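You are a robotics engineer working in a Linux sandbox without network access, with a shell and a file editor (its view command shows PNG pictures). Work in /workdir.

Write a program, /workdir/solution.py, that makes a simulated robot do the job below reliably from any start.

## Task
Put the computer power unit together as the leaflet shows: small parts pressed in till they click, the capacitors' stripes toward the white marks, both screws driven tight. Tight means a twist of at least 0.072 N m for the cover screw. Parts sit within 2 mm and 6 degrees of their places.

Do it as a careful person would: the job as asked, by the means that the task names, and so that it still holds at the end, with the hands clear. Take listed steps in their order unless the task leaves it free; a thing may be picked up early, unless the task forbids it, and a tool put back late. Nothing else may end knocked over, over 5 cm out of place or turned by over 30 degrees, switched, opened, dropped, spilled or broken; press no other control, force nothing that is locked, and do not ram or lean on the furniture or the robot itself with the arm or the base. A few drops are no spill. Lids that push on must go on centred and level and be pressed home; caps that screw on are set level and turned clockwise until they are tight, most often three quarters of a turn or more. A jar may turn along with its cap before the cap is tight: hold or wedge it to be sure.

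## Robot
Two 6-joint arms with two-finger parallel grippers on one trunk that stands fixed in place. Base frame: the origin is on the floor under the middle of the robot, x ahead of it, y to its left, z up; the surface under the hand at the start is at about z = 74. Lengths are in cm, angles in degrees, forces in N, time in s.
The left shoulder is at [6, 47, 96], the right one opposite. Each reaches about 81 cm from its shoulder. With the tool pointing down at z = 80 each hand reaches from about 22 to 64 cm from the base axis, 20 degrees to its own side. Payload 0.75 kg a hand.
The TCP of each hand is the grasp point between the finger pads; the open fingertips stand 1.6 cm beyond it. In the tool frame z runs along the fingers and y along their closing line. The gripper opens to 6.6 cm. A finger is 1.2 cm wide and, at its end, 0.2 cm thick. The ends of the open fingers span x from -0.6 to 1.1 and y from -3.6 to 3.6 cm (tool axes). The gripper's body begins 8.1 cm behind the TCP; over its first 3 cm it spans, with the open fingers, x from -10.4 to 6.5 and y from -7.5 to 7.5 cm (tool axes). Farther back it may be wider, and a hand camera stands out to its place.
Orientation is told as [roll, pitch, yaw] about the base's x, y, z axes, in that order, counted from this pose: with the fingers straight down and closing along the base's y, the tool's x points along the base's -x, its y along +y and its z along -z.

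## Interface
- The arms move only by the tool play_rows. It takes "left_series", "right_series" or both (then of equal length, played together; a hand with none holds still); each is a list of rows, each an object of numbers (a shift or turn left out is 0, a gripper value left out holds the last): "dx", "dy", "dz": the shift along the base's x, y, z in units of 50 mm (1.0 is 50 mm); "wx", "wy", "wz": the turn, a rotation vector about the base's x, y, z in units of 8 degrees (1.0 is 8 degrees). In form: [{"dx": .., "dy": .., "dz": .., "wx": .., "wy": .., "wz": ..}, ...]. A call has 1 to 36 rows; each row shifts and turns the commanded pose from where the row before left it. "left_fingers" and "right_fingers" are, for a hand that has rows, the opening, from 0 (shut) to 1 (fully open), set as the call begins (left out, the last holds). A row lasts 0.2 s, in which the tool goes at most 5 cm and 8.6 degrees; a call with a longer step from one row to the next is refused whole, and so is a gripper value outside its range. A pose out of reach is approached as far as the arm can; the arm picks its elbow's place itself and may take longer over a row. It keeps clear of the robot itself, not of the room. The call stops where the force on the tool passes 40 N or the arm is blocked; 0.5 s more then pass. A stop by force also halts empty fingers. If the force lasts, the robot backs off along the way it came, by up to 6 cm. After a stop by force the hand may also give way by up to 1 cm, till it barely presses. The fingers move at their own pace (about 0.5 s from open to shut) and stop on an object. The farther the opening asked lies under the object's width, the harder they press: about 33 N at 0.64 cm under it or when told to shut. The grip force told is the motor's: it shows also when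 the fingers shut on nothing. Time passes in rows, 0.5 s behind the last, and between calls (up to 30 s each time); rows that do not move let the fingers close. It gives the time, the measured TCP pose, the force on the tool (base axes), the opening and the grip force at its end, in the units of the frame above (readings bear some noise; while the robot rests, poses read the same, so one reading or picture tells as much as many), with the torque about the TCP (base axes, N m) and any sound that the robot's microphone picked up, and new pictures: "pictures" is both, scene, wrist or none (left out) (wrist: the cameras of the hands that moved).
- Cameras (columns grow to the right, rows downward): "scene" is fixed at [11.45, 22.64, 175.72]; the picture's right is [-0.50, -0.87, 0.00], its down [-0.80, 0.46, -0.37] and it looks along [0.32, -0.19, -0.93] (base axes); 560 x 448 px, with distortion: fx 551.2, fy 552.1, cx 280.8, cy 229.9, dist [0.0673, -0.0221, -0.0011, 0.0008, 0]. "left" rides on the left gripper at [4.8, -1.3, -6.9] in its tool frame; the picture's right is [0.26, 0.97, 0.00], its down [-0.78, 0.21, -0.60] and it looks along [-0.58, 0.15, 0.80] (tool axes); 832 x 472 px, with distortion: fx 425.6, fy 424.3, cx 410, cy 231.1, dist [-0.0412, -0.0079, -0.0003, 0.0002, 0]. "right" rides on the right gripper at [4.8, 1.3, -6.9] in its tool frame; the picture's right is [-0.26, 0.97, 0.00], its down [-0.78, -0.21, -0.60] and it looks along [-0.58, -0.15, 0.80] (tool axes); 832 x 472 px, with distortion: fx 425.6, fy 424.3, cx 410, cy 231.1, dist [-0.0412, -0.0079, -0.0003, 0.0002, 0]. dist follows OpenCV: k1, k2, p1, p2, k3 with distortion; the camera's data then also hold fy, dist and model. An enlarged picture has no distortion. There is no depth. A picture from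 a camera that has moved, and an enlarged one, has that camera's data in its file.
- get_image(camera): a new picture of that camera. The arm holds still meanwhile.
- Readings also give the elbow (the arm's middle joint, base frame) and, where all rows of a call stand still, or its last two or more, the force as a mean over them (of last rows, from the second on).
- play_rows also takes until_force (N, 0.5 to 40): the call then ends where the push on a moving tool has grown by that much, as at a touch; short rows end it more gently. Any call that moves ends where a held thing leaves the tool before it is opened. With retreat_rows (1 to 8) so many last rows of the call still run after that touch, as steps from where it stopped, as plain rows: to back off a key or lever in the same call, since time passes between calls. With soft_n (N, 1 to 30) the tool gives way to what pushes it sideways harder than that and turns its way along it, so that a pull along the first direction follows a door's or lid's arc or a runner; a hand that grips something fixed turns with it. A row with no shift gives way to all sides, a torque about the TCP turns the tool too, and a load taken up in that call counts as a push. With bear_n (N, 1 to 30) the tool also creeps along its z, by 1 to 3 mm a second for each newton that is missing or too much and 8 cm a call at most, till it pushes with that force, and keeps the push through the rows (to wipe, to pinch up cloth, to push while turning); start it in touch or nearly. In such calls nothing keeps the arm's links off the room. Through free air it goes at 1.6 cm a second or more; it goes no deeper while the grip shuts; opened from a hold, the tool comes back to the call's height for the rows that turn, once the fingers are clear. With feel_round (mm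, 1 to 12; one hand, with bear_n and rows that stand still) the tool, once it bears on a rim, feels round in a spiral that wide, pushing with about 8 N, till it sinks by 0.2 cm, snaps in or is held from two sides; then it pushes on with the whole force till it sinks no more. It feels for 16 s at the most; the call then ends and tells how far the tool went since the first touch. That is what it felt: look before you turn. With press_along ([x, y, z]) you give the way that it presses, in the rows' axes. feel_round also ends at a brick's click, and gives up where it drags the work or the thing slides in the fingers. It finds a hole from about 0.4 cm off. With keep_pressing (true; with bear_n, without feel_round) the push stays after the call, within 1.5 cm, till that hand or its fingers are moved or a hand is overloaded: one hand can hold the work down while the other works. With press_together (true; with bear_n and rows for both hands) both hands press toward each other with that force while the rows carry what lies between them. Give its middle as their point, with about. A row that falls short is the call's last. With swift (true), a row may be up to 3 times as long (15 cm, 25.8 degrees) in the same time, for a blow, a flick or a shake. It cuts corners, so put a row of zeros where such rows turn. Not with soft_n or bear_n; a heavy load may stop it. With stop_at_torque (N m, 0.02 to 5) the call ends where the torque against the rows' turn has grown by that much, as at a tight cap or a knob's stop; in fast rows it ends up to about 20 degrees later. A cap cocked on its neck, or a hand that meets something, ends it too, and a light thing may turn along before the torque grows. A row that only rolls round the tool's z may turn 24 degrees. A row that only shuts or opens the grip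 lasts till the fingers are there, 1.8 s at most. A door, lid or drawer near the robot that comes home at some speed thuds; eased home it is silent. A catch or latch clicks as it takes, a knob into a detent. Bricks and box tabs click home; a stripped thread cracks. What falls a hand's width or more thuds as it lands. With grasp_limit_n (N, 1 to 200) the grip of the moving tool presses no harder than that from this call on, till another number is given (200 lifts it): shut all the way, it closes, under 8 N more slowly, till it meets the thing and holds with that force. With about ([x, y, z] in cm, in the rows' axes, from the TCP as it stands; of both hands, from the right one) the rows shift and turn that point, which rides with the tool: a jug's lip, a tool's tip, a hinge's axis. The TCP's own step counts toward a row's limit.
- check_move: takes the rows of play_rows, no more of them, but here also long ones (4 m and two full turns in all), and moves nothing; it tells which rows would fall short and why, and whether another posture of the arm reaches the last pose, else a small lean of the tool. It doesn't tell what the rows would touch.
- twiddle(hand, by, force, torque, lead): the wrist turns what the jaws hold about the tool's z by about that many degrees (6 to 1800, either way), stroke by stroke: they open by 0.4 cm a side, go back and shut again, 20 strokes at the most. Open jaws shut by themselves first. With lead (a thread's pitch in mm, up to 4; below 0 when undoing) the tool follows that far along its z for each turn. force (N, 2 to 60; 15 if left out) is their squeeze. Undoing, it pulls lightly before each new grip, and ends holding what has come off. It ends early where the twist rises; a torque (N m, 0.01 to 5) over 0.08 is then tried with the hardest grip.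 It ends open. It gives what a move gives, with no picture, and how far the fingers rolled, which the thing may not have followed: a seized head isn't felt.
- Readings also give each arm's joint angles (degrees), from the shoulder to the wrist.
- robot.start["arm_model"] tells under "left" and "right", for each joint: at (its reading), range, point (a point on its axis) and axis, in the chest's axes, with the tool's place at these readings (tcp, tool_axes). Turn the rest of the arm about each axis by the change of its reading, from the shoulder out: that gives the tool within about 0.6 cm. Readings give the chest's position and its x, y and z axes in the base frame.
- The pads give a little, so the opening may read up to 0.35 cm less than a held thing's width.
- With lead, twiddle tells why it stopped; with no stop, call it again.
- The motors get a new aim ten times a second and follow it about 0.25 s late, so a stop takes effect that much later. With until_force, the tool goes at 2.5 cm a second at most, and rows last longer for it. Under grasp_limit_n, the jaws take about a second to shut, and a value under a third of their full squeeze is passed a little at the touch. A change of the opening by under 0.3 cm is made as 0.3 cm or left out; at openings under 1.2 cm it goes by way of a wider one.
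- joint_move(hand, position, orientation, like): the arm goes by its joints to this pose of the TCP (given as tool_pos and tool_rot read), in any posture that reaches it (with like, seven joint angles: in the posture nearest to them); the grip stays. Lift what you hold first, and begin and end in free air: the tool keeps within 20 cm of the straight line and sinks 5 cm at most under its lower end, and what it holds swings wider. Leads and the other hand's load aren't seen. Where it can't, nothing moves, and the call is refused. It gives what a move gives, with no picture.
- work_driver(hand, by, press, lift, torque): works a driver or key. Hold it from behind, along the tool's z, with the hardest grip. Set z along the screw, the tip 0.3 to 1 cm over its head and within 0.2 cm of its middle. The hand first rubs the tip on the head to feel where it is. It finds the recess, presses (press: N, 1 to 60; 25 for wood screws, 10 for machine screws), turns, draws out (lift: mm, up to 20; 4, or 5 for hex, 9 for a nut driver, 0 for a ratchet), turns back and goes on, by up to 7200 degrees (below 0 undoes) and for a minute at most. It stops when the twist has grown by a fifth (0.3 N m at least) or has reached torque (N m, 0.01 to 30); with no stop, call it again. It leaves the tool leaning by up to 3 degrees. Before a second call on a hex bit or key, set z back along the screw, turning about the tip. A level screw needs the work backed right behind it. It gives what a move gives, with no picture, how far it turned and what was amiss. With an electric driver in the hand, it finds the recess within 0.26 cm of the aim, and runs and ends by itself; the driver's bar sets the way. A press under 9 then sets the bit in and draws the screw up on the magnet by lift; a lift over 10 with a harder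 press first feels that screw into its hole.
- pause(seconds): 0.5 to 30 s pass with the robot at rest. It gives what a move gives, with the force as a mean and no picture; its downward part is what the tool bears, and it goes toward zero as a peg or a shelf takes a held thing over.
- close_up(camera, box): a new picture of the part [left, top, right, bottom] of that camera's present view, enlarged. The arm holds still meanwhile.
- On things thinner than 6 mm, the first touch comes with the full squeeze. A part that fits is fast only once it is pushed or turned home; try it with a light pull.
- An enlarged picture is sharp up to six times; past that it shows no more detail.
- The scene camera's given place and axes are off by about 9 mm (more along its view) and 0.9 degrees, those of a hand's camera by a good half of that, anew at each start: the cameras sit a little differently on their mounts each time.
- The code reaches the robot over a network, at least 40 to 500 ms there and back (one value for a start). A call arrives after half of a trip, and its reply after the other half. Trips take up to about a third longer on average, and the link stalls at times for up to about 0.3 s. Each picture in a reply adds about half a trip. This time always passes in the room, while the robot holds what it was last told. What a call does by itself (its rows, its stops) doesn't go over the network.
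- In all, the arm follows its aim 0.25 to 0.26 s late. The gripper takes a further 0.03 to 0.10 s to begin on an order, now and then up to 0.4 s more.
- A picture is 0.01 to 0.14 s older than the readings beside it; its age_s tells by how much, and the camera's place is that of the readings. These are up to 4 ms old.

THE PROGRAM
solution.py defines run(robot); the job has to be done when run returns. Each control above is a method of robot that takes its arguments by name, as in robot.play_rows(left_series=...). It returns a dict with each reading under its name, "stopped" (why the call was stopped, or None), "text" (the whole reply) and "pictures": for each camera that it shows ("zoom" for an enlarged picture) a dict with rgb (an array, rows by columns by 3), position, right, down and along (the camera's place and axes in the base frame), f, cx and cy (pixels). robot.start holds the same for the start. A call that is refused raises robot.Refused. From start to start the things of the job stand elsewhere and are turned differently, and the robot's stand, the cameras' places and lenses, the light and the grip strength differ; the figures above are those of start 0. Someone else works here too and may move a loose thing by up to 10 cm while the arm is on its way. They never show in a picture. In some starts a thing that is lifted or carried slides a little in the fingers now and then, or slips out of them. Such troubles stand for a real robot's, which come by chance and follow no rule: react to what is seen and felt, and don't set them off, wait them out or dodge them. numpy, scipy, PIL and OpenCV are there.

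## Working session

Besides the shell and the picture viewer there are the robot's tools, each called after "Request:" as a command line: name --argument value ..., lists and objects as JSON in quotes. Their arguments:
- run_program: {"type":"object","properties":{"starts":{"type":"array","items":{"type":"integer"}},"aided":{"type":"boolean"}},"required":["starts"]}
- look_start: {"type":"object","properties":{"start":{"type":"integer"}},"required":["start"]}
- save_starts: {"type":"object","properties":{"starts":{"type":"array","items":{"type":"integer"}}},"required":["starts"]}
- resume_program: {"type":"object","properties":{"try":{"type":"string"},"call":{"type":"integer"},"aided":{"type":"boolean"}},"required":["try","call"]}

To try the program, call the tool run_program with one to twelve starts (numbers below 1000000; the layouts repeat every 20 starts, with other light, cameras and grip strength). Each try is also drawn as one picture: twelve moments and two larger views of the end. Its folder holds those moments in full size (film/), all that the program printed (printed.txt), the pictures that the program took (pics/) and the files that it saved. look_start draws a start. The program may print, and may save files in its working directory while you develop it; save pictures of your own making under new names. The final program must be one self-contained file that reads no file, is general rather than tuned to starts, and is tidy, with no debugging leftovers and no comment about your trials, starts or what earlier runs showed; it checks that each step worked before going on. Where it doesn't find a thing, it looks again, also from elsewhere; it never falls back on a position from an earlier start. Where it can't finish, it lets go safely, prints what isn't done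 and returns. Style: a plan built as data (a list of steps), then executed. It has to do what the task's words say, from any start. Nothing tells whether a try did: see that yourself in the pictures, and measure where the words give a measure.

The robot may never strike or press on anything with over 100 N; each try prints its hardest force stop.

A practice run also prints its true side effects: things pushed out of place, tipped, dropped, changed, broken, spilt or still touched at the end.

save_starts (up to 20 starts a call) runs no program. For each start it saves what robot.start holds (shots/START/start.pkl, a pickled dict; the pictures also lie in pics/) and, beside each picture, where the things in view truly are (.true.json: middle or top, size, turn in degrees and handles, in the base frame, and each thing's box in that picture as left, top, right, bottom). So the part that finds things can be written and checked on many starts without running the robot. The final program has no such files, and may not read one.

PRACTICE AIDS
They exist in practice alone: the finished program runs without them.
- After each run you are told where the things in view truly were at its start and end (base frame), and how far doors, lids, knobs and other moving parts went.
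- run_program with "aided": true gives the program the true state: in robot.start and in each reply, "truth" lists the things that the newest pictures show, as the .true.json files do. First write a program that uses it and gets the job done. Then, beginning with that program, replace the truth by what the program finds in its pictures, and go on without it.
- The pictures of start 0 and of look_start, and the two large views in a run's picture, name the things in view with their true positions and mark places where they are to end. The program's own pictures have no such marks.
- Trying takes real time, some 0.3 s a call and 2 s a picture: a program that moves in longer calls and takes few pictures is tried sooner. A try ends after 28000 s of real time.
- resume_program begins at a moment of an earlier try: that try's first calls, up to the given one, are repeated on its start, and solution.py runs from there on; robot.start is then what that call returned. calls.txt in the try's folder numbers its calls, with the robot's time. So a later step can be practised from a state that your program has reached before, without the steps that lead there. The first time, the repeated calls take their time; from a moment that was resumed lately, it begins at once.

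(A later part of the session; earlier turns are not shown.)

```bash
cd /workdir && cat src/e_arm.py src/i_grasp.py
```

```text
# ---------------------------------------------------------------- arms

SIDES = {'left': 1, 'right': -1}
FULL_OPENING = 6.6
ROW_SHIFT, ROW_TURN = 5.0, 8.0
FRICTION_BAND = np.array([0.2, 0.58, 0.24, 0.06, 0.05, 0.15])
ROCKING = np.array([0, 0, 0, 0, 0, 1.2])
GRAVITY_SAG = np.array([0.0, -1.4, -0.2, 0.0, 0.0, 0.0])
STIFFNESS = np.array([0.75, 4.6, 4.0, 0.33, 0.65, 0.18])
WANDER = np.array([0.05, 0.05, 0.05, 0.2, 0.2, 0.2])


class Trouble(Exception):
    """A step went wrong; the text tells how."""


def camera_pose(picture):
    axes = np.c_[picture['right'], picture['down'], picture['along']]
    return pose(picture['position'], Rotation.from_matrix(axes).as_matrix())


def as_row(step):
    return dict(zip(('dx', 'dy', 'dz', 'wx', 'wy', 'wz'), (step / np.repeat([ROW_SHIFT, ROW_TURN], 3)).tolist()))


def rows_between(start, end):
    step = gap(start, end)
    count = int(max(norm(step[:3]) / ROW_SHIFT, norm(step[3:]) / ROW_TURN) / 0.95) + 1
    return [as_row(step / count)] * count


class Motors:
    """Drives an arm by its joint readings.

    A joint moves only once its command is ahead of it by its friction band. That
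    lead is tracked, and is added to each move in the way that the joint has to go.
    """

    def __init__(self, robot, side):
        self.robot, self.side = robot, side
        self.kinematics = Kinematics((6.0, 47.0 * SIDES[side], 96.0), -SIDES[side])
        self.lead, self.push, self.clicks = np.zeros(6), np.zeros(6), 0
        self.read(robot.start)

    def read(self, reply):
        side = self.side
        rotation = Rotation.from_euler('xyz', reply[side + '_tool_rot'], degrees=True).as_matrix() @ DOWN
        self.reply = reply
        self.locate(pose(reply[side + '_tool_pos'], rotation))
        self.opening = reply[side + '_gripper_width']
        self.force = np.array(reply.get(side + '_mean force', reply[side + '_force']))
        self.clicks += 'snap' in reply['text'] or 'click' in reply['text']

    def locate(self, reading):
        self.reading, self.joints = reading, self.kinematics.backward(reading)

    def crept(self, note, news):
        """Note where the arm is after it has stood still: its joints creep towards the command meanwhile."""
        command = self.joints + self.lead
        note(news)
        self.lead = command - self.joints

    def leverage(self, joints):
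        """How much each joint is loaded, against a hand that is 50 cm out."""
        return np.array([1, norm((self.kinematics.forward(joints)[:3, 3] - self.kinematics.shoulder)[:2]) / 50, 1, 1, 1, 1])

    def rows(self, commands):
        tools = [self.kinematics.forward(q + GRAVITY_SAG * self.leverage(q)) for q in [self.joints + self.lead, *commands]]
        return [row for start, end in zip(tools, tools[1:]) for row in rows_between(start, end)]

    def play(self, commands, fine=False, **options):
        """Lead the command through these joint angles; tells whether every row was played.

        The robot ignores steps under about a millimetre, so fine moves rock the hand a little as they go.
        """
        if not np.isfinite(commands).all():
            raise Trouble(f'the {self.side} hand cannot reach that far')
        if fine:
            commands = [q + ROCKING * (-1)**k for k, q in enumerate(commands + commands[-1:])] + commands[-1:]
        rows = self.rows(commands)
        for first in range(0, len(rows), 36):
            self.read(self.robot.play_rows(**{self.side + '_series': rows[first:first + 36]}, **options))
            if self.reply['stopped'] or 'out of reach' in self.reply['text']:
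                self.lead, self.push = np.zeros(6), np.zeros(6)
                return False
        self.lead = commands[-1] - self.joints
        return True

    def follow(self, path, touching=False, pushes=None, **options):
        """Move along these joint angles, with a further lead for each if it is to push; tells whether every row was played."""
        band = FRICTION_BAND * self.leverage(path[-1])
        lead, way, commands = self.lead - self.push, np.zeros(6), []
        last = turned = self.joints
        for joints in path:
            now = np.where(np.abs(joints - last) > 0.03, np.sign(joints - last), 0)
            turned = np.where(now * way < 0, last, turned)
            way, last = np.where(now, now, way), np.where(now, joints, last)
            lead = np.where(now, now * np.maximum(band, now * lead), lead)
            commands.append(joints + lead)
        pushes = np.zeros((len(commands), 6)) if pushes is None else pushes
        commands, self.push = list(commands + pushes), pushes[-1]
        if not self.play(commands + commands[-1:], **options):
            return False
        if not touching:
            self.lead = np.where((self.joints - turned) * way > 0.1, way * band, self.lead)
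        return True

    def set_opening(self, width, wait=3):
        fingers = {self.side + '_fingers': float(np.clip(width / FULL_OPENING, 0, 1))}
        self.play([self.joints + self.lead] * wait, **fingers)

    def gape(self):
        """The true gap between the fingers; the reading is less while they squeeze."""
        return self.opening + 0.15 * (self.reply[self.side + '_finger_force'] > 15)

    def may_reach(self, joints):
        """Whether the robot finds this posture clear of its own body."""
        tools = [self.kinematics.forward(q) for q in np.linspace(self.joints, joints, 8)]
        rows = [as_row(gap(start, end)) for start, end in zip(tools, tools[1:])]
        return "robot's body" not in self.robot.check_move(**{self.side + '_series': rows})['text']


class Arm(Motors):
    """An arm in the world's axes. A Kalman filter learns, from each look, where the hand truly is.

    Its state holds four errors of six numbers each: of the robot's stand, of the
    joint readings, of the hand on the wrist, and a small rest that wanders as the arm moves.
    """

    def __init__(self, robot, side):
        self.errors, self.stand = np.zeros(24), np.eye(4)
        self.doubt = spread_of(1.5, 1.5, 1, 0.4, 0.4, 2, *[2.0] * 6, *[0.12] * 3, *[0.7] * 3, *WANDER)
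        self.reading, self.failed_poses = None, []
        super().__init__(robot, side)
        self.mount = self.told_mount = inverse(self.reading) @ camera_pose(robot.start['pictures'][side])

    def locate(self, reading):
        before = self.reading
        super().locate(reading)
        if before is not None:
            kept = math.exp(-norm(gap(before, self.reading) / np.repeat([8.0, 25.0], 3)))
            fade = np.r_[np.ones(18), np.full(6, kept)]
            self.errors *= fade
            self.doubt *= np.outer(fade, fade)
            self.doubt[18:, 18:] += (1 - kept**2) * spread_of(*WANDER)

    def ends(self):
        stand, _, hand, wander = self.errors.reshape(4, 6)
        return nudged(np.eye(4), stand) @ self.stand, nudged(np.eye(4), hand + wander)

    def tool(self, joints=None):
        stand, hand = self.ends()
        return stand @ self.kinematics.forward((self.joints if joints is None else joints) + self.errors[6:12]) @ hand

    def joints_for(self, tools):
        stand, hand = self.ends()
        return self.kinematics.backward(inverse(stand) @ tools @ inverse(hand)) - self.errors[6:12]

    def jacobian(self, joints=None):
        joints = self.joints if joints is None else joints
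        return both(self.ends()[0]) @ self.kinematics.jacobian(joints + self.errors[6:12])

    def spine(self):
        """Points along the hand and the forearm."""
        tool, points, _ = self.kinematics.chain(self.joints + self.errors[6:12])
        return carry(self.ends()[0], np.linspace([tool[:3, 3], points[3]], points[[3, 2]], 4).reshape(-1, 3))

    def sensitivity(self):
        tool = self.tool()
        return np.hstack([lever(tool[:3, 3]), self.jacobian(), both(tool), both(tool)])

    def belief(self):
        rows = self.sensitivity()
        return Belief(self.side, 'world', self.tool(), rows @ self.doubt @ rows.T)

    def learn(self, belief):
        """Take over what a fit made of this arm's own belief."""
        rows, before = self.sensitivity(), self.belief().spread
        gain = self.doubt @ rows.T @ np.linalg.inv(before)
        for _ in range(3):
            self.errors += gain @ gap(self.tool(), belief.mean)
        self.doubt -= gain @ (before - belief.spread) @ gain.T
# ---------------------------------------------------------------- choosing grasps

# The fingers close on point along one of the axes, or turned from it by one of the skews about the way up.
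# Their tips go one of the depths past it, with the pads off centre by one of the slides, and they lean
# about the closing line by up to lean. They need a span between them, and end up a width apart.
Grip = namedtuple('Grip', 'point axes width depths lean slides up skews', defaults=((0.0,), Z, (0,)))
Grasp = namedtuple('Grasp', 'tool point axis width span cost')
Move = namedtuple('Move', 'arm grasp target final')

BESIDE_STRIPE = [turn(angle * Z) @ Y for angle in (0, -15, 15, -30, 30, -45, 45)]
GRIPS = {
    'board': [Grip((-0.09, -0.64, 2.9), [X], 2.92, (0.7,), 45)],
    'fuse': [Grip((0, 0, 0), [turn(angle * Y) @ X for angle in (0, -10, 10, -20, 20)], 0.62, (0.45, 0.2), 30)],
    'choke': [Grip((0, 0, 1.95), [X], 2.66, (0.5, 0.25, 0.1), 45), Grip((0, 0, 2.75), [Y], 1.1, (1.05, 0.75, 0.5), 30)],
    'card': [Grip((0, 0, 3.7), [X], 0.52, (0.7, 0.14), 45)],
    'capacitor': [Grip((0, 0, 3.0), BESIDE_STRIPE, 2.14, (0.6, 0.35), 45)],
    'fan': [Grip((0, 0, 7.5), [Y], 2.52, (0.5, 0.25), 45)],
    'cover': [Grip((0, 0, 8.7), [X], 4.25, (0.65, 0.45), 37.5)],
    'screw': [Grip((0, 0, 1.33), [X], 0.9, (0.3, 0.2), 0, (0.0, -0.3, 0.3))],
}
PAD_MIDDLE, FINGER_END, LEAST_PLAY = 0.3, 1.6, 0.35
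FINGERTIP = np.array([PAD_MIDDLE, 0, FINGER_END])
STEEPEST_LEAN, RESTAGING, CRAMPED = 60, 2.5, 5.0
COVER_SEAT = (0, 0, 0.7)


def is_upright(place):
    return place[2, 2] > 0.9


def grips_on(kind, place, rough):
    """The grips on a part. One that lies can also be taken across and along, or roughly across."""
    grips, mesh, up = GRIPS[kind], MESHES[kind], place[2, :3]
    if is_upright(place):
        return grips
    across, along = unit(np.cross(up, Z)), unit(Z - up * up[2])
    top = grips[0]._replace(axes=[across], width=np.ptp(mesh.points @ across), lean=STEEPEST_LEAN, up=up)
    if not rough:
        return [*grips, top, top._replace(point=mesh.middle, axes=[along], width=np.ptp(mesh.points @ along))]
    points = [top.point] + [(0, 0, 2.0), (0, 0, 0.9)] * (kind == 'capacitor')
    rolled = [turn(angle * along) @ across for angle in range(-21, 22, 7)]
    return [top._replace(point=point, axes=rolled, depths=(0.35, 0.2, 0.05), skews=range(-40, 41, 8)) for point in points]


def grasps_of(kind, place, rough=False):
    """Poses of the tool in a part's own axes."""
    grasps = []
    for grip in grips_on(kind, place, rough):
        leans = np.arange(-grip.lean, grip.lean + 1, 7.5)
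        for axis, lean, sign, skew in itertools.product(grip.axes, leans, (1, -1), grip.skews):
            side, along = sign * axis, turn(lean * axis) @ unit(axis * (axis @ grip.up) - grip.up)
            rotation = turn(skew * grip.up) @ np.c_[np.cross(side, along), side, along]
            span = grip.width + MESHES[kind].radius * abs(skew) / 72
            for (rank, depth), slide in itertools.product(enumerate(grip.depths), grip.slides):
                tool = pose(grip.point - rotation @ (FINGERTIP + (slide, 0, -depth)), rotation)
                cost = 0.3 * rank + abs(slide) + (skew / 20)**2
                grasps.append(Grasp(tool, np.array(grip.point), side, grip.width, span, cost))
    return grasps


def grasp_costs(arm, terrain, places, grasps, lift):
    """How awkward each grasp is for a part at each of these places; infinite where it cannot be."""
    tools = places[:, None] @ np.array([grasp.tool for grasp in grasps])
    leans = np.degrees(np.arccos(np.clip(-tools[..., 2, 2], -1, 1)))
    cost = (leans / 45)**4 + (leans / 60)**2 + (tools[..., 2, 1] / 0.4)**2
    cost[(leans > STEEPEST_LEAN + 5) | (np.abs(tools[..., 2, 1]) > 0.4)] = np.inf
    for tool in arm.failed_poses:
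        cost[(np.abs(tools - tool)[..., :3].max((-1, -2)) < 0.1) & (np.abs(tools - tool)[..., 3].max(-1) < 1.5)] += 3
    spans = np.array([grasp.span for grasp in grasps]) + np.zeros(cost.shape)
    for span in np.unique(spans):
        rows, columns = np.nonzero(np.isfinite(cost) & (spans == span))
        for first in range(0, len(rows), 2000):
            mine = rows[first:first + 2000], columns[first:first + 2000]
            cost[mine] += stance_costs(arm, terrain, tools[mine], min(span + 2 * LEAST_PLAY, FULL_OPENING), lift)
    return cost


def stance_costs(arm, terrain, tools, opening, lift):
    """How awkward and how cramped each of a stack of tool poses is, to be held and to be lifted from."""
    joints = arm.joints_for(tools)
    cost = 0.5 * (strain(joints) + strain(arm.joints_for(tools + lift * np.outer(np.r_[Z, 0], (0, 0, 0, 1)))))
    outline = hand_outline(opening)
    fine = np.flatnonzero(np.isfinite(cost))
    cost[fine[terrain.forearm_clearance(arm, joints[fine]) < 0]] = np.inf
    cramped = np.flatnonzero(np.isfinite(cost))
    for extra, penalty in ((2, 0.3), (1, 1.0), (0, 4.0), (-1, np.inf)):
        raised = outline - np.outer(outline[:, 3] == 0, (0, 0, 0.8 * (MARGINS[max(extra, 0)] - MARGINS[0]), 0))
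        cramped = cramped[terrain.clearance(tools[cramped], raised, extra) < 0]
        cost[cramped] += penalty
    return cost


def staging_places(kind, terrain, place):
    """Poses in which a part can be set down on free stretches of the bench: as it rests now, or stood up."""
    rests = [lying(kind, place[:3, :3])] * (not is_upright(place)) + [rest for rest in LOOSE[kind][1] if is_upright(rest)]
    free = cv2.distanceTransform(np.uint8(np.abs(terrain.heights) < 0.05), cv2.DIST_L2, 3) * terrain.CELL
    free, places = np.minimum(cv2.blur(free, (5, 5)), 4.5), []
    points = surface_points(MESHES[kind], 60)[0]
    while True:
        _, room, _, (column, row) = cv2.minMaxLoc(free)
        if room < 1.8:
            return np.array(places).reshape(-1, 4, 4)
        cv2.circle(free, (column, row), 55, 0, -1)
        spot = (*(terrain.CORNER + terrain.CELL * np.array([row, column])), 0)
        for place in [pose(spot, turn(yaw * Z)) @ rest for rest in rests for yaw in range(0, 360, 20)]:
            if terrain.grown[(2, *terrain.cells(carry(place, points)))].max() < 0.8 * MARGINS[2] + 0.05:
                places.append(place)


def costs_for_both(scene, places, grasps, lift=3.0, **changes):
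    """The costs of grasps for the left arm and, in further columns, for the right one."""
    return np.hstack([grasp_costs(arm, scene.terrain(arm, **changes), places, grasps, lift) for arm in scene.arms.values()])


def cheapest_move(scene, here, grasps, targets, ways, finals):
    """The cheapest of some ways, by target and grasp, that keeps the arm off the robot's body; None if there is none."""
    for _ in range(150):
        row, column = np.unravel_index(np.argmin(ways), ways.shape)
        arm, grasp = list(scene.arms.values())[column // len(grasps)], grasps[column % len(grasps)]
        if np.isinf(ways[row, column]):
            break
        if not arm.may_reach(arm.joints_for(here @ grasp.tool)):
            ways[:, column] = np.inf
        elif not arm.may_reach(arm.joints_for(targets[row] @ grasp.tool)):
            ways[row, column] = np.inf
        else:
            return Move(arm, grasp, targets[row], row < finals)
    return None


def plan_move(scene, name, goals, lift):
    """The first move on the cheapest way of a part to one of its goals, set down in between where need be."""
    def onward(place):
        return 0 if is_upright(place) or kind in ('screw', 'card') else np.inf

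    kind, here = kind_of(name), scene.pose_of(name)
    grasps = grasps_of(kind, here)
    taking = np.tile([grasp.cost for grasp in grasps], len(SIDES))
    start = costs_for_both(scene, here[None], grasps)[0] + taking
    ends = costs_for_both(scene, goals, grasps, lift, without=[name], added=[(MESHES[kind], goals[0])])
    targets, ways = goals, start + ends + onward(here)
    if start.min() > CRAMPED and not is_upright(here):
        return None
    if ways.min() > start.min() + ends.min() + RESTAGING:
        places = staging_places(kind, scene.terrain(scene.arms['left'], [name]), here)
        stops = costs_for_both(scene, places, grasps, without=[name])
        stops += 0.01 * np.linalg.norm(places[:, :3, 3] - here[:3, 3], axis=1)[:, None]
        again = stops + taking + RESTAGING
        rest = direct = (again + ends.min(0)).min(1) + [onward(place) for place in places]
        for _ in range(2):
            rest = np.minimum(direct, (again + (stops + rest[:, None]).min(0, initial=np.inf)).min(1))
        targets, ways = np.vstack([goals, places]), np.vstack([ways, start + stops + rest[:, None]])
    return cheapest_move(scene, here, grasps, targets, ways, len(goals))


def plan_fetch(scene, name):
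    """The easiest way just to take a part up, if there is one."""
    here = scene.pose_of(name)
    grasps = grasps_of(kind_of(name), here) + grasps_of(kind_of(name), here, True)
    ways = costs_for_both(scene, here[None], grasps) + np.tile([grasp.cost for grasp in grasps], len(SIDES))
    return cheapest_move(scene, here, grasps, [here], ways, 0)


def handiness(scene, name, places):
    """For each place, the cost of the easiest square grasp on a part there once the unit is shut."""
    shut = [(MESHES['cover'], scene.pose_of('case') @ pose(COVER_SEAT))]
    gone = [name, 'board', 'fan', 'cover']
    return np.array([costs_for_both(scene, place[None], grasps_of(kind_of(name), place), without=gone, added=shut).min()
                     for place in places])
```

```bash
cd /workdir && cat src/g_scene.py src/h_search.py
```

```text
# ---------------------------------------------------------------- what is where

MESHES = {name: Mesh(solids) for name, solids in dict(
    bench=bench_solids(), case=case_solids(), board=board_solids(), fuse=fuse_solids(), choke=choke_solids(),
    card=card_solids(), capacitor=capacitor_solids(), fan=fan_solids(), cover=cover_solids(), screw=screw_solids(),
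    driver=driver_solids(), finger=finger_solids(), finger2=mirrored(finger_solids()), knuckle=knuckle_solids(),
    knuckle2=mirrored(knuckle_solids())).items()}
LEAFLET = Mesh([solid for k in range(26) for solid in box((17 + 0.5 * k, 40), (-34, 34), (-1.2, k), 'white')])
TRUNK = Mesh(box((-5, 17.2), (-62, 62), (70, 83.5), 'black'))
UNSEEN = Mesh(box((-15, 15), (-38, 42), (0, 9.3), 'black'))
ELBOW_ROOM = Mesh(post(0, 0, 8.0, (-8, 8), 'black'))
BENCH_HEIGHT = 75.2
TALL_PARTS = {'board', 'fan', 'cover'}

# Where the kit's holders keep their parts, and how closely.
HELD_READY = {
    'case': (pose((1, 0, 0)), (0.06, 0.06, 0.01, 0.05, 0.05, 0.5)),
    'board': (pose((6, 17.1, 1.36)), (0.1, 0.1, 0.03, 0.3, 0.3, 1)),
    'fuse': (pose((-11.5, 17, 1.1)), (0.03, 0.05, 0.03, 1, 0.1, 1)),
    'card': (pose((-11.5, 26.5, 0.3)), (0.08, 0.05, 0.03, 1, 3, 2)),
    'driver': (pose((*DRIVER_STAND, 0)), (0.3, 0.3, 0.1, 3, 3, 0.1)),
}
LEAST_DOUBT = spread_of(0.01, 0.01, 0.01, 0.1, 0.1, 0.1)


def kind_of(name):
    return name.split()[0]


def finger_bodies(frame, opening, blind):
    return [Body(MESHES[name + suffix], frame, pose(sign * opening / 2 * Y), blind or name == 'knuckle')
            for name in ('finger', 'knuckle') for suffix, sign in (('', 1), ('2', -1))]


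def locate_bench(views):
    """The pose of the work board in the base frame: the oblong that covers the most brown."""
    xs, ys = np.arange(-10, 110, 0.5), np.arange(-70, 80, 0.5)
    ground = np.stack(np.broadcast_arrays(xs[:, None], ys, BENCH_HEIGHT), -1)
    votes = np.zeros(ground.shape[:2], np.float32)
    for view in views:
        lit, hues = view.tones[..., 0] > 3.45, view.tones[..., 1:]
        hues = hues - np.median(hues[lit & (hues[..., 0] < np.median(hues[lit][:, 0]))], 0)
        brown = np.square((hues - (0.42, 0.04)) / (0.13, 0.05)).sum(-1) < 2.4
        pixels = view.project({'base': np.eye(4)}, ground)
        votes += look_up(np.float32(brown - 0.5 * (lit & (hues[..., 0] < 0.2))), pixels) * view.holds(pixels)
    around = corners(*[np.arange(-45, 45.1, 0.5)] * 2, [0]).reshape(181, 181, 3)
    best = []
    for yaw in range(-12, 13, 2):
        outside = (np.abs(around @ turn(yaw * Z)[:, :2]) - (15, 38)).max(-1)
        shape = np.float32(2.0 * (outside < 0) - (outside < 4))
        _, score, _, (column, row) = cv2.minMaxLoc(cv2.filter2D(votes, -1, shape, borderType=cv2.BORDER_CONSTANT))
        best.append((score, xs[row], ys[column], yaw))
    _, x, y, yaw = max(best)
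    return pose((x, y, BENCH_HEIGHT), turn(yaw * Z))


class Scene:
    """Beliefs about the parts, kept true by the pictures of the hand cameras."""

    def __init__(self, robot):
        self.robot = robot
        self.arms = {side: Arm(robot, side) for side in SIDES}
        self.beliefs = {name: Belief(name, 'world', place, spread_of(*doubt)) for name, (place, doubt) in HELD_READY.items()}
        self.last_seen, self.doubts, self.hold = {}, [], None

    def pose_of(self, name):
        if name in self.beliefs:
            return self.pose_of(self.beliefs[name].parent) @ self.beliefs[name].mean
        return self.arms[name].tool() if name in self.arms else np.eye(4)

    def poses(self):
        return {name: self.pose_of(name) for name in ['world', *self.arms, *self.beliefs]}

    def bodies(self, without=()):
        return [Body(MESHES['bench'], 'world')] + [
            Body(MESHES[kind_of(name)], name) for name in self.beliefs if name not in without]

    def put(self, name, parent, place, doubt):
        """Believe that a part lies at this place in the world and from now on rides on parent."""
        self.beliefs[name] = Belief(name, parent, inverse(self.pose_of(parent)) @ place, spread_of(*doubt))

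    def forget(self, name):
        self.last_seen[name] = self.pose_of(name)
        del self.beliefs[name]

    def lose_track(self, name):
        """Forget a part that lay loose on the bench, so that it is searched for."""
        if kind_of(name) in LOOSE and self.beliefs[name].parent == 'world' and (
                name not in HELD_READY or norm(gap(self.pose_of(name), HELD_READY[name][0])[:3]) > 1):
            self.forget(name)

    def loosen(self, name, spread):
        """Allow that a part has shifted since it was last seen."""
        self.beliefs[name] = self.beliefs[name]._replace(spread=self.beliefs[name].spread + spread)

    def terrain(self, arm, without=(), added=()):
        held = [name for name, belief in self.beliefs.items() if belief.parent in self.arms]
        things = [(body.mesh, self.pose_of(body.frame)) for body in self.bodies([*held, *without])]
        things += [(LEAFLET, np.eye(4)), (TRUNK, arm.ends()[0])] + [(UNSEEN, np.eye(4))] * bool(TALL_PARTS - set(self.beliefs))
        other = self.arms.get(self.beliefs['driver'].parent, arm)
        if other is not arm and 'driver' not in without:
            things += [(ELBOW_ROOM, pose(point)) for point in other.spine()]
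        return Terrain([*things, *added])

    def view(self, arm, around=None):
        """A new picture from a hand's camera, enlarged to take in some points if they are given."""
        if around is None:
            picture = self.robot.get_image(camera=arm.side)['pictures'][arm.side]
        else:
            picture = self.robot.close_up(camera=arm.side, box=self.zoom_box(arm, around))['pictures']['zoom']
        arm.crept(arm.locate, camera_pose(picture) @ inverse(arm.told_mount))
        fingers = [body for hand in self.arms.values() for body in finger_bodies(hand.side, hand.gape(), True)]
        return View(picture, arm.side, arm.mount, fingers)

    def zoom_box(self, arm, points):
        wide = self.robot.start['pictures'][arm.side]
        size = np.array(wide['rgb'].shape[1::-1])
        local = carry(inverse(arm.tool() @ arm.mount), points)
        pixels = wide['f'] * local[:, :2] / np.maximum(local[:, 2:], 2.0) + (wide['cx'], wide['cy'])
        low, high = np.clip(pixels.min(0), 0, size), np.clip(pixels.max(0), 0, size)
        half = size / 2 * np.clip(((high - low) / size).max(), 0.25, 1.0)
        middle = np.clip((low + high) / 2, half, size - half)
        return [int(value) for value in (*(middle - half), *(middle + half))]

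    def fit(self, arm, views):
        return Fit(views, self.bodies(), self.poses(), [arm.belief(), *self.beliefs.values()])

    def adopt(self, arm, fit):
        arm.learn(fit.belief(arm.side))
        for name, old in self.beliefs.items():
            new = fit.belief(name, old.parent)
            self.beliefs[name] = new._replace(spread=new.spread + LEAST_DOUBT * (np.diag(new.spread) < 0.98 * np.diag(old.spread)))

    def look(self, arm, around=None, wide=True, focus=None):
        """Bring the beliefs in line with new pictures: a wide one, and one enlarged around some points."""
        views = [self.view(arm)] if wide else []
        if around is not None:
            views.append(self.view(arm, around))
        fit, doubt = self.fit(arm, views), arm.belief().spread
        if np.trace(doubt[:3, :3]) > 0.3**2:
            fit.search(arm.side, doubt, (8, 4))
        fit.refine(10, 6, 4)
        if not self.registered(fit):
            fit = self.fit(arm, views).search(arm.side, 9 * doubt, (8, 4)).refine(10, 6, 4)
        if focus and fit.support(focus)[0] < 0.55:
            axes = both(fit.poses[self.beliefs[focus].parent])
            slack = 16 * axes @ self.beliefs[focus].spread @ axes.T
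            again = Fit(views, fit.bodies, fit.poses, fit.beliefs).search(focus, slack, (12, 6)).refine(8, 5, 4)
            fit = max(fit, again, key=lambda candidate: candidate.support(focus)[0])
        if self.registered(fit):
            self.adopt(arm, fit)
        return fit

    @staticmethod
    def registered(fit):
        share, count = fit.support('world', *fit.riders('case'))
        return share > 0.5 or count < 40

    def outline_of(self, name, margin=0.0, place=None):
        """The corners of a box around a part."""
        points = MESHES[kind_of(name)].points
        return carry(self.pose_of(name) if place is None else place, corners(*zip(points.min(0) - margin, points.max(0) + margin)))

    def calibrate_camera(self, arm):
        """Find where a camera sits on its hand from how the fingers show; returns a view with open fingers."""
        views = []
        for opening in (1.2, 2.6, 4.4, FULL_OPENING):
            arm.set_opening(opening)
            picture = self.robot.get_image(camera=arm.side)['pictures'][arm.side]
            views.append(View(picture, 'camera', np.eye(4), finger_bodies('hand', arm.opening, False)))
        belief = Belief('camera', 'hand', arm.mount, spread_of(0.5, 0.5, 0.5, 0.5, 0.5, 0.5))
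        fit = Fit(views, [], {'hand': np.eye(4), 'camera': arm.mount}, [belief])
        fit.search('camera', belief.spread, (12, 6)).refine(20, 10, 6, 4)
        if fit.support()[0] < 0.6:
            raise Trouble(f'the {arm.side} camera does not show its fingers clearly')
        arm.mount = fit.poses['camera']
        return picture

    def register(self, arm, picture):
        """Find the work board in an arm's first picture, and with it the arm's place in the world."""
        own = View(picture, 'base', arm.reading @ arm.mount)
        fixed = self.robot.get_image(camera='scene')['pictures']['scene']
        fixed = View(fixed, 'base', camera_pose(fixed))
        stands = [other.ends()[0] for other in self.arms.values() if other.errors.any()]
        stands += [inverse(locate_bench(views)) for views in ([own], [own, fixed], [fixed])]
        view, tries = View(picture, arm.side, arm.mount, finger_bodies(arm.side, arm.opening, True)), []
        for arm.stand in stands:
            fit = self.fit(arm, [view]).search(arm.side, arm.belief().spread, (16, 8, 4)).refine(12, 8, 5, 4)
            tries.append((fit.support()[0] * (fit.support()[1] > 150), arm.stand, fit))
            if tries[-1][0] > 0.7:
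                break
        support, arm.stand, fit = max(tries, key=lambda entry: entry[0])
        if support < 0.58:
            raise Trouble(f'the {arm.side} camera does not show the work board')
        self.adopt(arm, fit)
        return fit
# ---------------------------------------------------------------- finding loose parts


def lying(kind, rotation):
    """The pose in which a part rests on the bench, turned like this, with its middle over the origin."""
    points, middle = MESHES[kind].points @ rotation.T, rotation @ MESHES[kind].middle
    return pose((-middle[0], -middle[1], -points[:, 2].min()), rotation)


UPRIGHT = np.eye(3)
END_FOR_END = pose((0, 0, 4.0), turn(180 * X))
LETTERING = (-13.0, 0.8, 8.5)
# The paint that gives each loose part away, and the ways in which it can rest.
LOOSE = {
    'cover': ('slate', [lying('cover', UPRIGHT)]),
    'fan': ('black', [lying('fan', UPRIGHT)]),
    'capacitor': ('blue', [lying('capacitor', turn(-90 * Y)), lying('capacitor', UPRIGHT)]),
    'choke': ('copper', [lying('choke', turn(94 * X)), lying('choke', UPRIGHT)]),
    'screw': ('zinc', [lying('screw', turn(80 * X))]),
    'board': ('ochre', [lying('board', UPRIGHT)]),
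    'fuse': ('ivory', [lying('fuse', UPRIGHT)]),
    'card': ('green', [lying('card', turn(-90 * Y))]),
}
TONE_WIDTHS = {'brown': (0.4, 0.1, 0.04), 'copper': (0.45, 0.35, 0.16), 'blue': (0.45, 0.25, 0.09),
               'orange': (0.6, 0.3, 0.12), 'black': (0.5, 0.11, 0.04), 'slate': (0.55, 0.11, 0.04)}
Sighting = namedtuple('Sighting', 'match area support edges belief')


def is_big(kind):
    return MESHES[kind].radius > 4


def has_paint(indices, *paints):
    return np.isin(indices, [list(PAINTS).index(paint) for paint in paints])


def widened(mask, size):
    return cv2.dilate(mask.astype(np.uint8), np.ones((size, size), np.uint8)) > 0


class Evidence:
    """How much better than the bare bench or table each paint explains the pixels of a view."""

    def __init__(self, drawing, poses):
        self.view, self.poses, self.maps = drawing.view, poses, {}
        ground = self.view.on_level(poses, np.indices(drawing.paint.shape)[::-1].transpose(1, 2, 0), 0.0)
        beyond = np.maximum(np.abs(ground[..., 0]) - 15, np.abs(ground[..., 1]) - 38)
        bench, brown = has_paint(drawing.paint, 'brown', 'line'), tones(PAINTS['brown'][:3])
        table = has_paint(drawing.paint, 'table') & (beyond < 18) & (ground[..., 0] > -15)
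        self.bare = ~widened(~(bench | table), 5) & ~widened(drawing.hidden, 15)
        reddish = np.abs(self.view.tones[..., 1] - 0.43) < 0.24
        self.tones = self.view.tones + brown - self.usual(self.view.tones, bench & reddish, brown + 0.2 * X)
        grey = self.usual(self.tones, table & (beyond < 5) & (self.tones[..., 0] > brown[0]), tones((175, 175, 170)))
        self.ground = np.where(bench, self.likelihood('brown'), self.likeness(grey, (0.25, 0.1, 0.04)))
        printed = (np.abs(ground[..., 0] - LETTERING[0]) < LETTERING[1]) & (np.abs(ground[..., 1]) < LETTERING[2])
        self.weights = np.float32(self.bare * np.where(printed, 0.4, 1.0))

    def usual(self, image, region, default):
        values = image[region & self.bare][::7]
        return np.median(values, 0) if len(values) > 70 else default

    def likeness(self, tone, widths):
        misses = (self.tones - tone) / np.float32(widths)
        return np.log(np.exp(-0.5 * np.einsum('ijk,ijk->ij', misses, misses)) + 0.03)

    def likelihood(self, paint):
        return self.likeness(tones(PAINTS[paint][:3]), TONE_WIDTHS.get(paint, (0.7, 0.13, 0.05)))

    def of(self, paint):
        """From -1, where a pixel is surely bare, to 1, where it surely has this paint."""
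        if paint not in self.maps:
            self.maps[paint] = np.float32(np.clip((self.likelihood(paint) - self.ground) / 2.5, -1, 1) * self.weights)
        return self.maps[paint]

    def hot_spots(self, kind, rest, count):
        """Places on the bench where much of a part's main paint shows, in patches rather than in thin lines."""
        mesh = MESHES[kind]
        height = carry(rest, mesh.middle)[2] * (1.2 if is_big(kind) else 1.0)
        ground = corners(np.arange(-16, 16, 0.1), np.arange(-40, 41, 0.1), [height]).reshape(320, -1, 3)
        pixels = self.view.project(self.poses, ground)
        seen = np.maximum(look_up(self.of(LOOSE[kind][0]), pixels), -0.2) * self.view.holds(pixels)
        patches = cv2.morphologyEx(seen, cv2.MORPH_OPEN, cv2.getStructuringElement(cv2.MORPH_ELLIPSE, (5, 5)))
        heat = cv2.GaussianBlur(0.3 * seen + 0.7 * patches, (0, 0), 3.4 * mesh.radius)
        spots = []
        for _ in range(count):
            _, peak, _, (column, row) = cv2.minMaxLoc(heat)
            if peak > 0.08:
                spots.append(ground[row, column] * (1, 1, 0))
            cv2.circle(heat, (column, row), int(12 * mesh.radius), -1, -1)
        return spots

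    def cover(self, kind, places):
        """For each of a stack of poses: how much of a part's outline has its paints, in square cm."""
        mesh = MESHES[kind]
        points, face, area = surface_points(mesh, 260)
        local = inverse(self.view.camera(self.poses)) @ places
        turned = np.swapaxes(local[:, :3, :3], 1, 2)
        points = points @ turned + local[:, None, :3, 3]
        facing = -np.einsum('ijk,ijk->ij', mesh.normals[face] @ turned, points) / np.linalg.norm(points, axis=2)
        pixels = self.view.pixels(points)
        total = np.zeros(len(places))
        for paint in np.unique(mesh.paint[face]):
            mine = mesh.paint[face] == paint
            seen = look_up(self.of(list(PAINTS)[paint]), pixels[:, mine]) * self.view.holds(pixels[:, mine])
            total += area * (seen * np.maximum(facing[:, mine], 0)).sum(1)
        return total

    def best_place(self, kind, rest, spot, yaws):
        """The pose near a spot in which a part best fills what shows there."""
        reach, yaws = 0.6 * MESHES[kind].radius, np.asarray(yaws, float)
        for sweep in (12.0, 4.0, 0.0):
            shifts = spot + corners(*[np.linspace(-reach, reach, 7)] * 2, [0])
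            places = np.repeat([pose(rotation=turn(yaw * Z)) @ rest for yaw in yaws], len(shifts), 0)
            places[:, :3, 3] += np.tile(shifts, (len(yaws), 1))
            scores = self.cover(kind, places)
            best = int(np.argmax(scores))
            spot, reach = shifts[best % len(shifts)], reach / 3
            yaws = yaws[best // len(shifts)] + np.linspace(-sweep, sweep, 7)
        return places[best]


def agreement(fit, evidence, name):
    """How well a part's paints show inside its outline and stop there (up to 1), and its area in square cm."""
    def mean(values, region):
        return values[region].sum() / max(evidence.weights[region].sum(), 1)

    drawing = next(drawing for drawing in fit.drawings if drawing.view is evidence.view)
    mine = drawing.owner == [body.frame for body in drawing.bodies].index(name)
    if not mine.any():
        return 0.0, 0.0
    shown = sum(evidence.of(list(PAINTS)[paint]) * (drawing.paint == paint) for paint in np.unique(drawing.paint[mine]))
    inside, outside = (cv2.distanceTransform(np.uint8(mask), cv2.DIST_L2, 3) * drawing.depth[mine].mean() / drawing.view.f
                       for mask in (mine, ~mine))
    spill = mean(evidence.of(LOOSE[kind_of(name)][0]), (outside > 0.15) & (outside < 0.6))
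    area = np.square(drawing.depth[mine & evidence.bare] / drawing.view.f).sum()
    return mean(shown, inside > 0.07) - max(spill + 0.45, 0), float(area)


def resting_doubt(kind):
    return (1, 1, 0.04, 0.3, 0.3, 8) if is_big(kind) else (0.3, 0.3, 0.06, 4, 4, 10)


def evidence_in(scene, view, without=()):
    poses = scene.poses()
    return Evidence(Drawing(view, scene.bodies(without), poses), poses)


def sightings(scene, evidence, name, rest, spot):
    """The ways in which a part may rest near a spot, each fitted to the picture, the best first."""
    kind, found = kind_of(name), []
    others = [body._replace(blind=body.frame != 'world') for body in scene.bodies([name])]
    for yaws in np.arange(0, 180 if kind == 'cover' else 360, 15).reshape(2, -1):
        place = evidence.best_place(kind, rest, spot, yaws)
        belief = Belief(name, 'world', place, spread_of(*resting_doubt(kind)))
        fit = Fit([evidence.view], others + [Body(MESHES[kind], name)], {**evidence.poses, name: place}, [belief])
        if is_big(kind):
            fit.search(name, spread_of(1, 1, 0.01, 0.1, 0.1, 8), (8, 4), 600).refine(8)
        fit.refine(5, 3)
        match, area = agreement(fit, evidence, name)
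        found.append(Sighting(match, area, *fit.support(name), fit.belief(name)))
    return sorted(found, key=merit, reverse=True)


def merit(sighting):
    return sighting.match * sighting.area * sighting.support


def plausible(sighting, kind, strict):
    """Whether a sighting is worth a closer look or, if strict, can be believed. Print on the bench is much like a screw."""
    middle = carry(sighting.belief.mean, MESHES[kind].middle)
    area, match, support, edges = (0.45, 0.75 if kind == 'screw' else 0.58, 0.66, 24) if strict else (0.2, 0.4, 0.5, 6)
    return (sighting.area > area * MESHES[kind].radius**2 * (0.5 if is_big(kind) else 1.0) and sighting.match > match
            and sighting.support > support and sighting.edges > edges and abs(middle[0]) < 17 and abs(middle[1]) < 42)


def spot_part(scene, arm, view, name):
    """Look for a missing part in a view, and confirm it enlarged; tells whether it was found."""
    kind, evidence = kind_of(name), evidence_in(scene, view)
    rests = LOOSE[kind][1]
    hunches = [sightings(scene, evidence, name, rest, spot)[0] for rest in rests
               for spot in evidence.hot_spots(kind, rest, 2 if is_big(kind) else 4)]
    tried = []
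    for hunch in sorted(hunches, key=merit, reverse=True):
        spot = carry(hunch.belief.mean, MESHES[kind].middle) * (1, 1, 0)
        if not plausible(hunch, kind, False) or any(norm(spot - other) < 1.5 for other in tried):
            continue
        tried.append(spot)
        close = evidence_in(scene, scene.view(arm, scene.outline_of(name, 2.0, hunch.belief.mean)))
        best = max((sightings(scene, close, name, rest, spot)[0] for rest in rests), key=merit)
        if plausible(best, kind, True):
            scene.beliefs[name] = best.belief._replace(spread=best.belief.spread + spread_of(0.15, 0.15, 0.02, 0.5, 0.5, 1))
            return True
    return False


def facing_shown(scene, view, name):
    """The pose of a fan or capacitor, turned round where its marks say so; None if no marked face is in sight."""
    place = scene.pose_of(name)
    eye = carry(inverse(place), view.camera(scene.poses())[:3, 3]) - MESHES[kind_of(name)].middle
    circle = np.array([turn(angle * Z) @ -X for angle in range(0, 360, 4)])

    def shades(points):
        pixels = view.project(scene.poses(), carry(place, points))
        return look_up(view.tones, pixels) if view.holds(pixels, 3).all() else None

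    if kind_of(name) == 'fan':
        hub = shades(0.8 * circle @ turn(90 * X) + (0, math.copysign(1.3, eye[1]), 4.05))
        if hub is None or abs(unit(eye)[1]) < 0.35:
            return None
        return place if (np.median(hub[:, 1]) > 0.6) == (eye[1] > 0) else place @ pose(rotation=turn(180 * Z))
    if eye[2] < 0:
        place, eye = place @ END_FOR_END, eye * (1, -1, -1)
    rim, disc = shades(0.92 * circle + 4 * Z), shades(0.45 * circle + 4 * Z)
    if rim is None or unit(eye - 2 * Z)[2] < 0.35:
        return None
    pale = sum(np.roll(rim[:, 0] + 0.5 * rim[:, 1], k) for k in range(-5, 6)) / 11
    if pale.max() - np.median(pale) + np.median(disc[:, 1]) - np.median(rim[:, 1]) < 0.65:
        return place @ END_FOR_END
    return place @ pose(rotation=turn(4 * np.argmax(pale) * Z))
```

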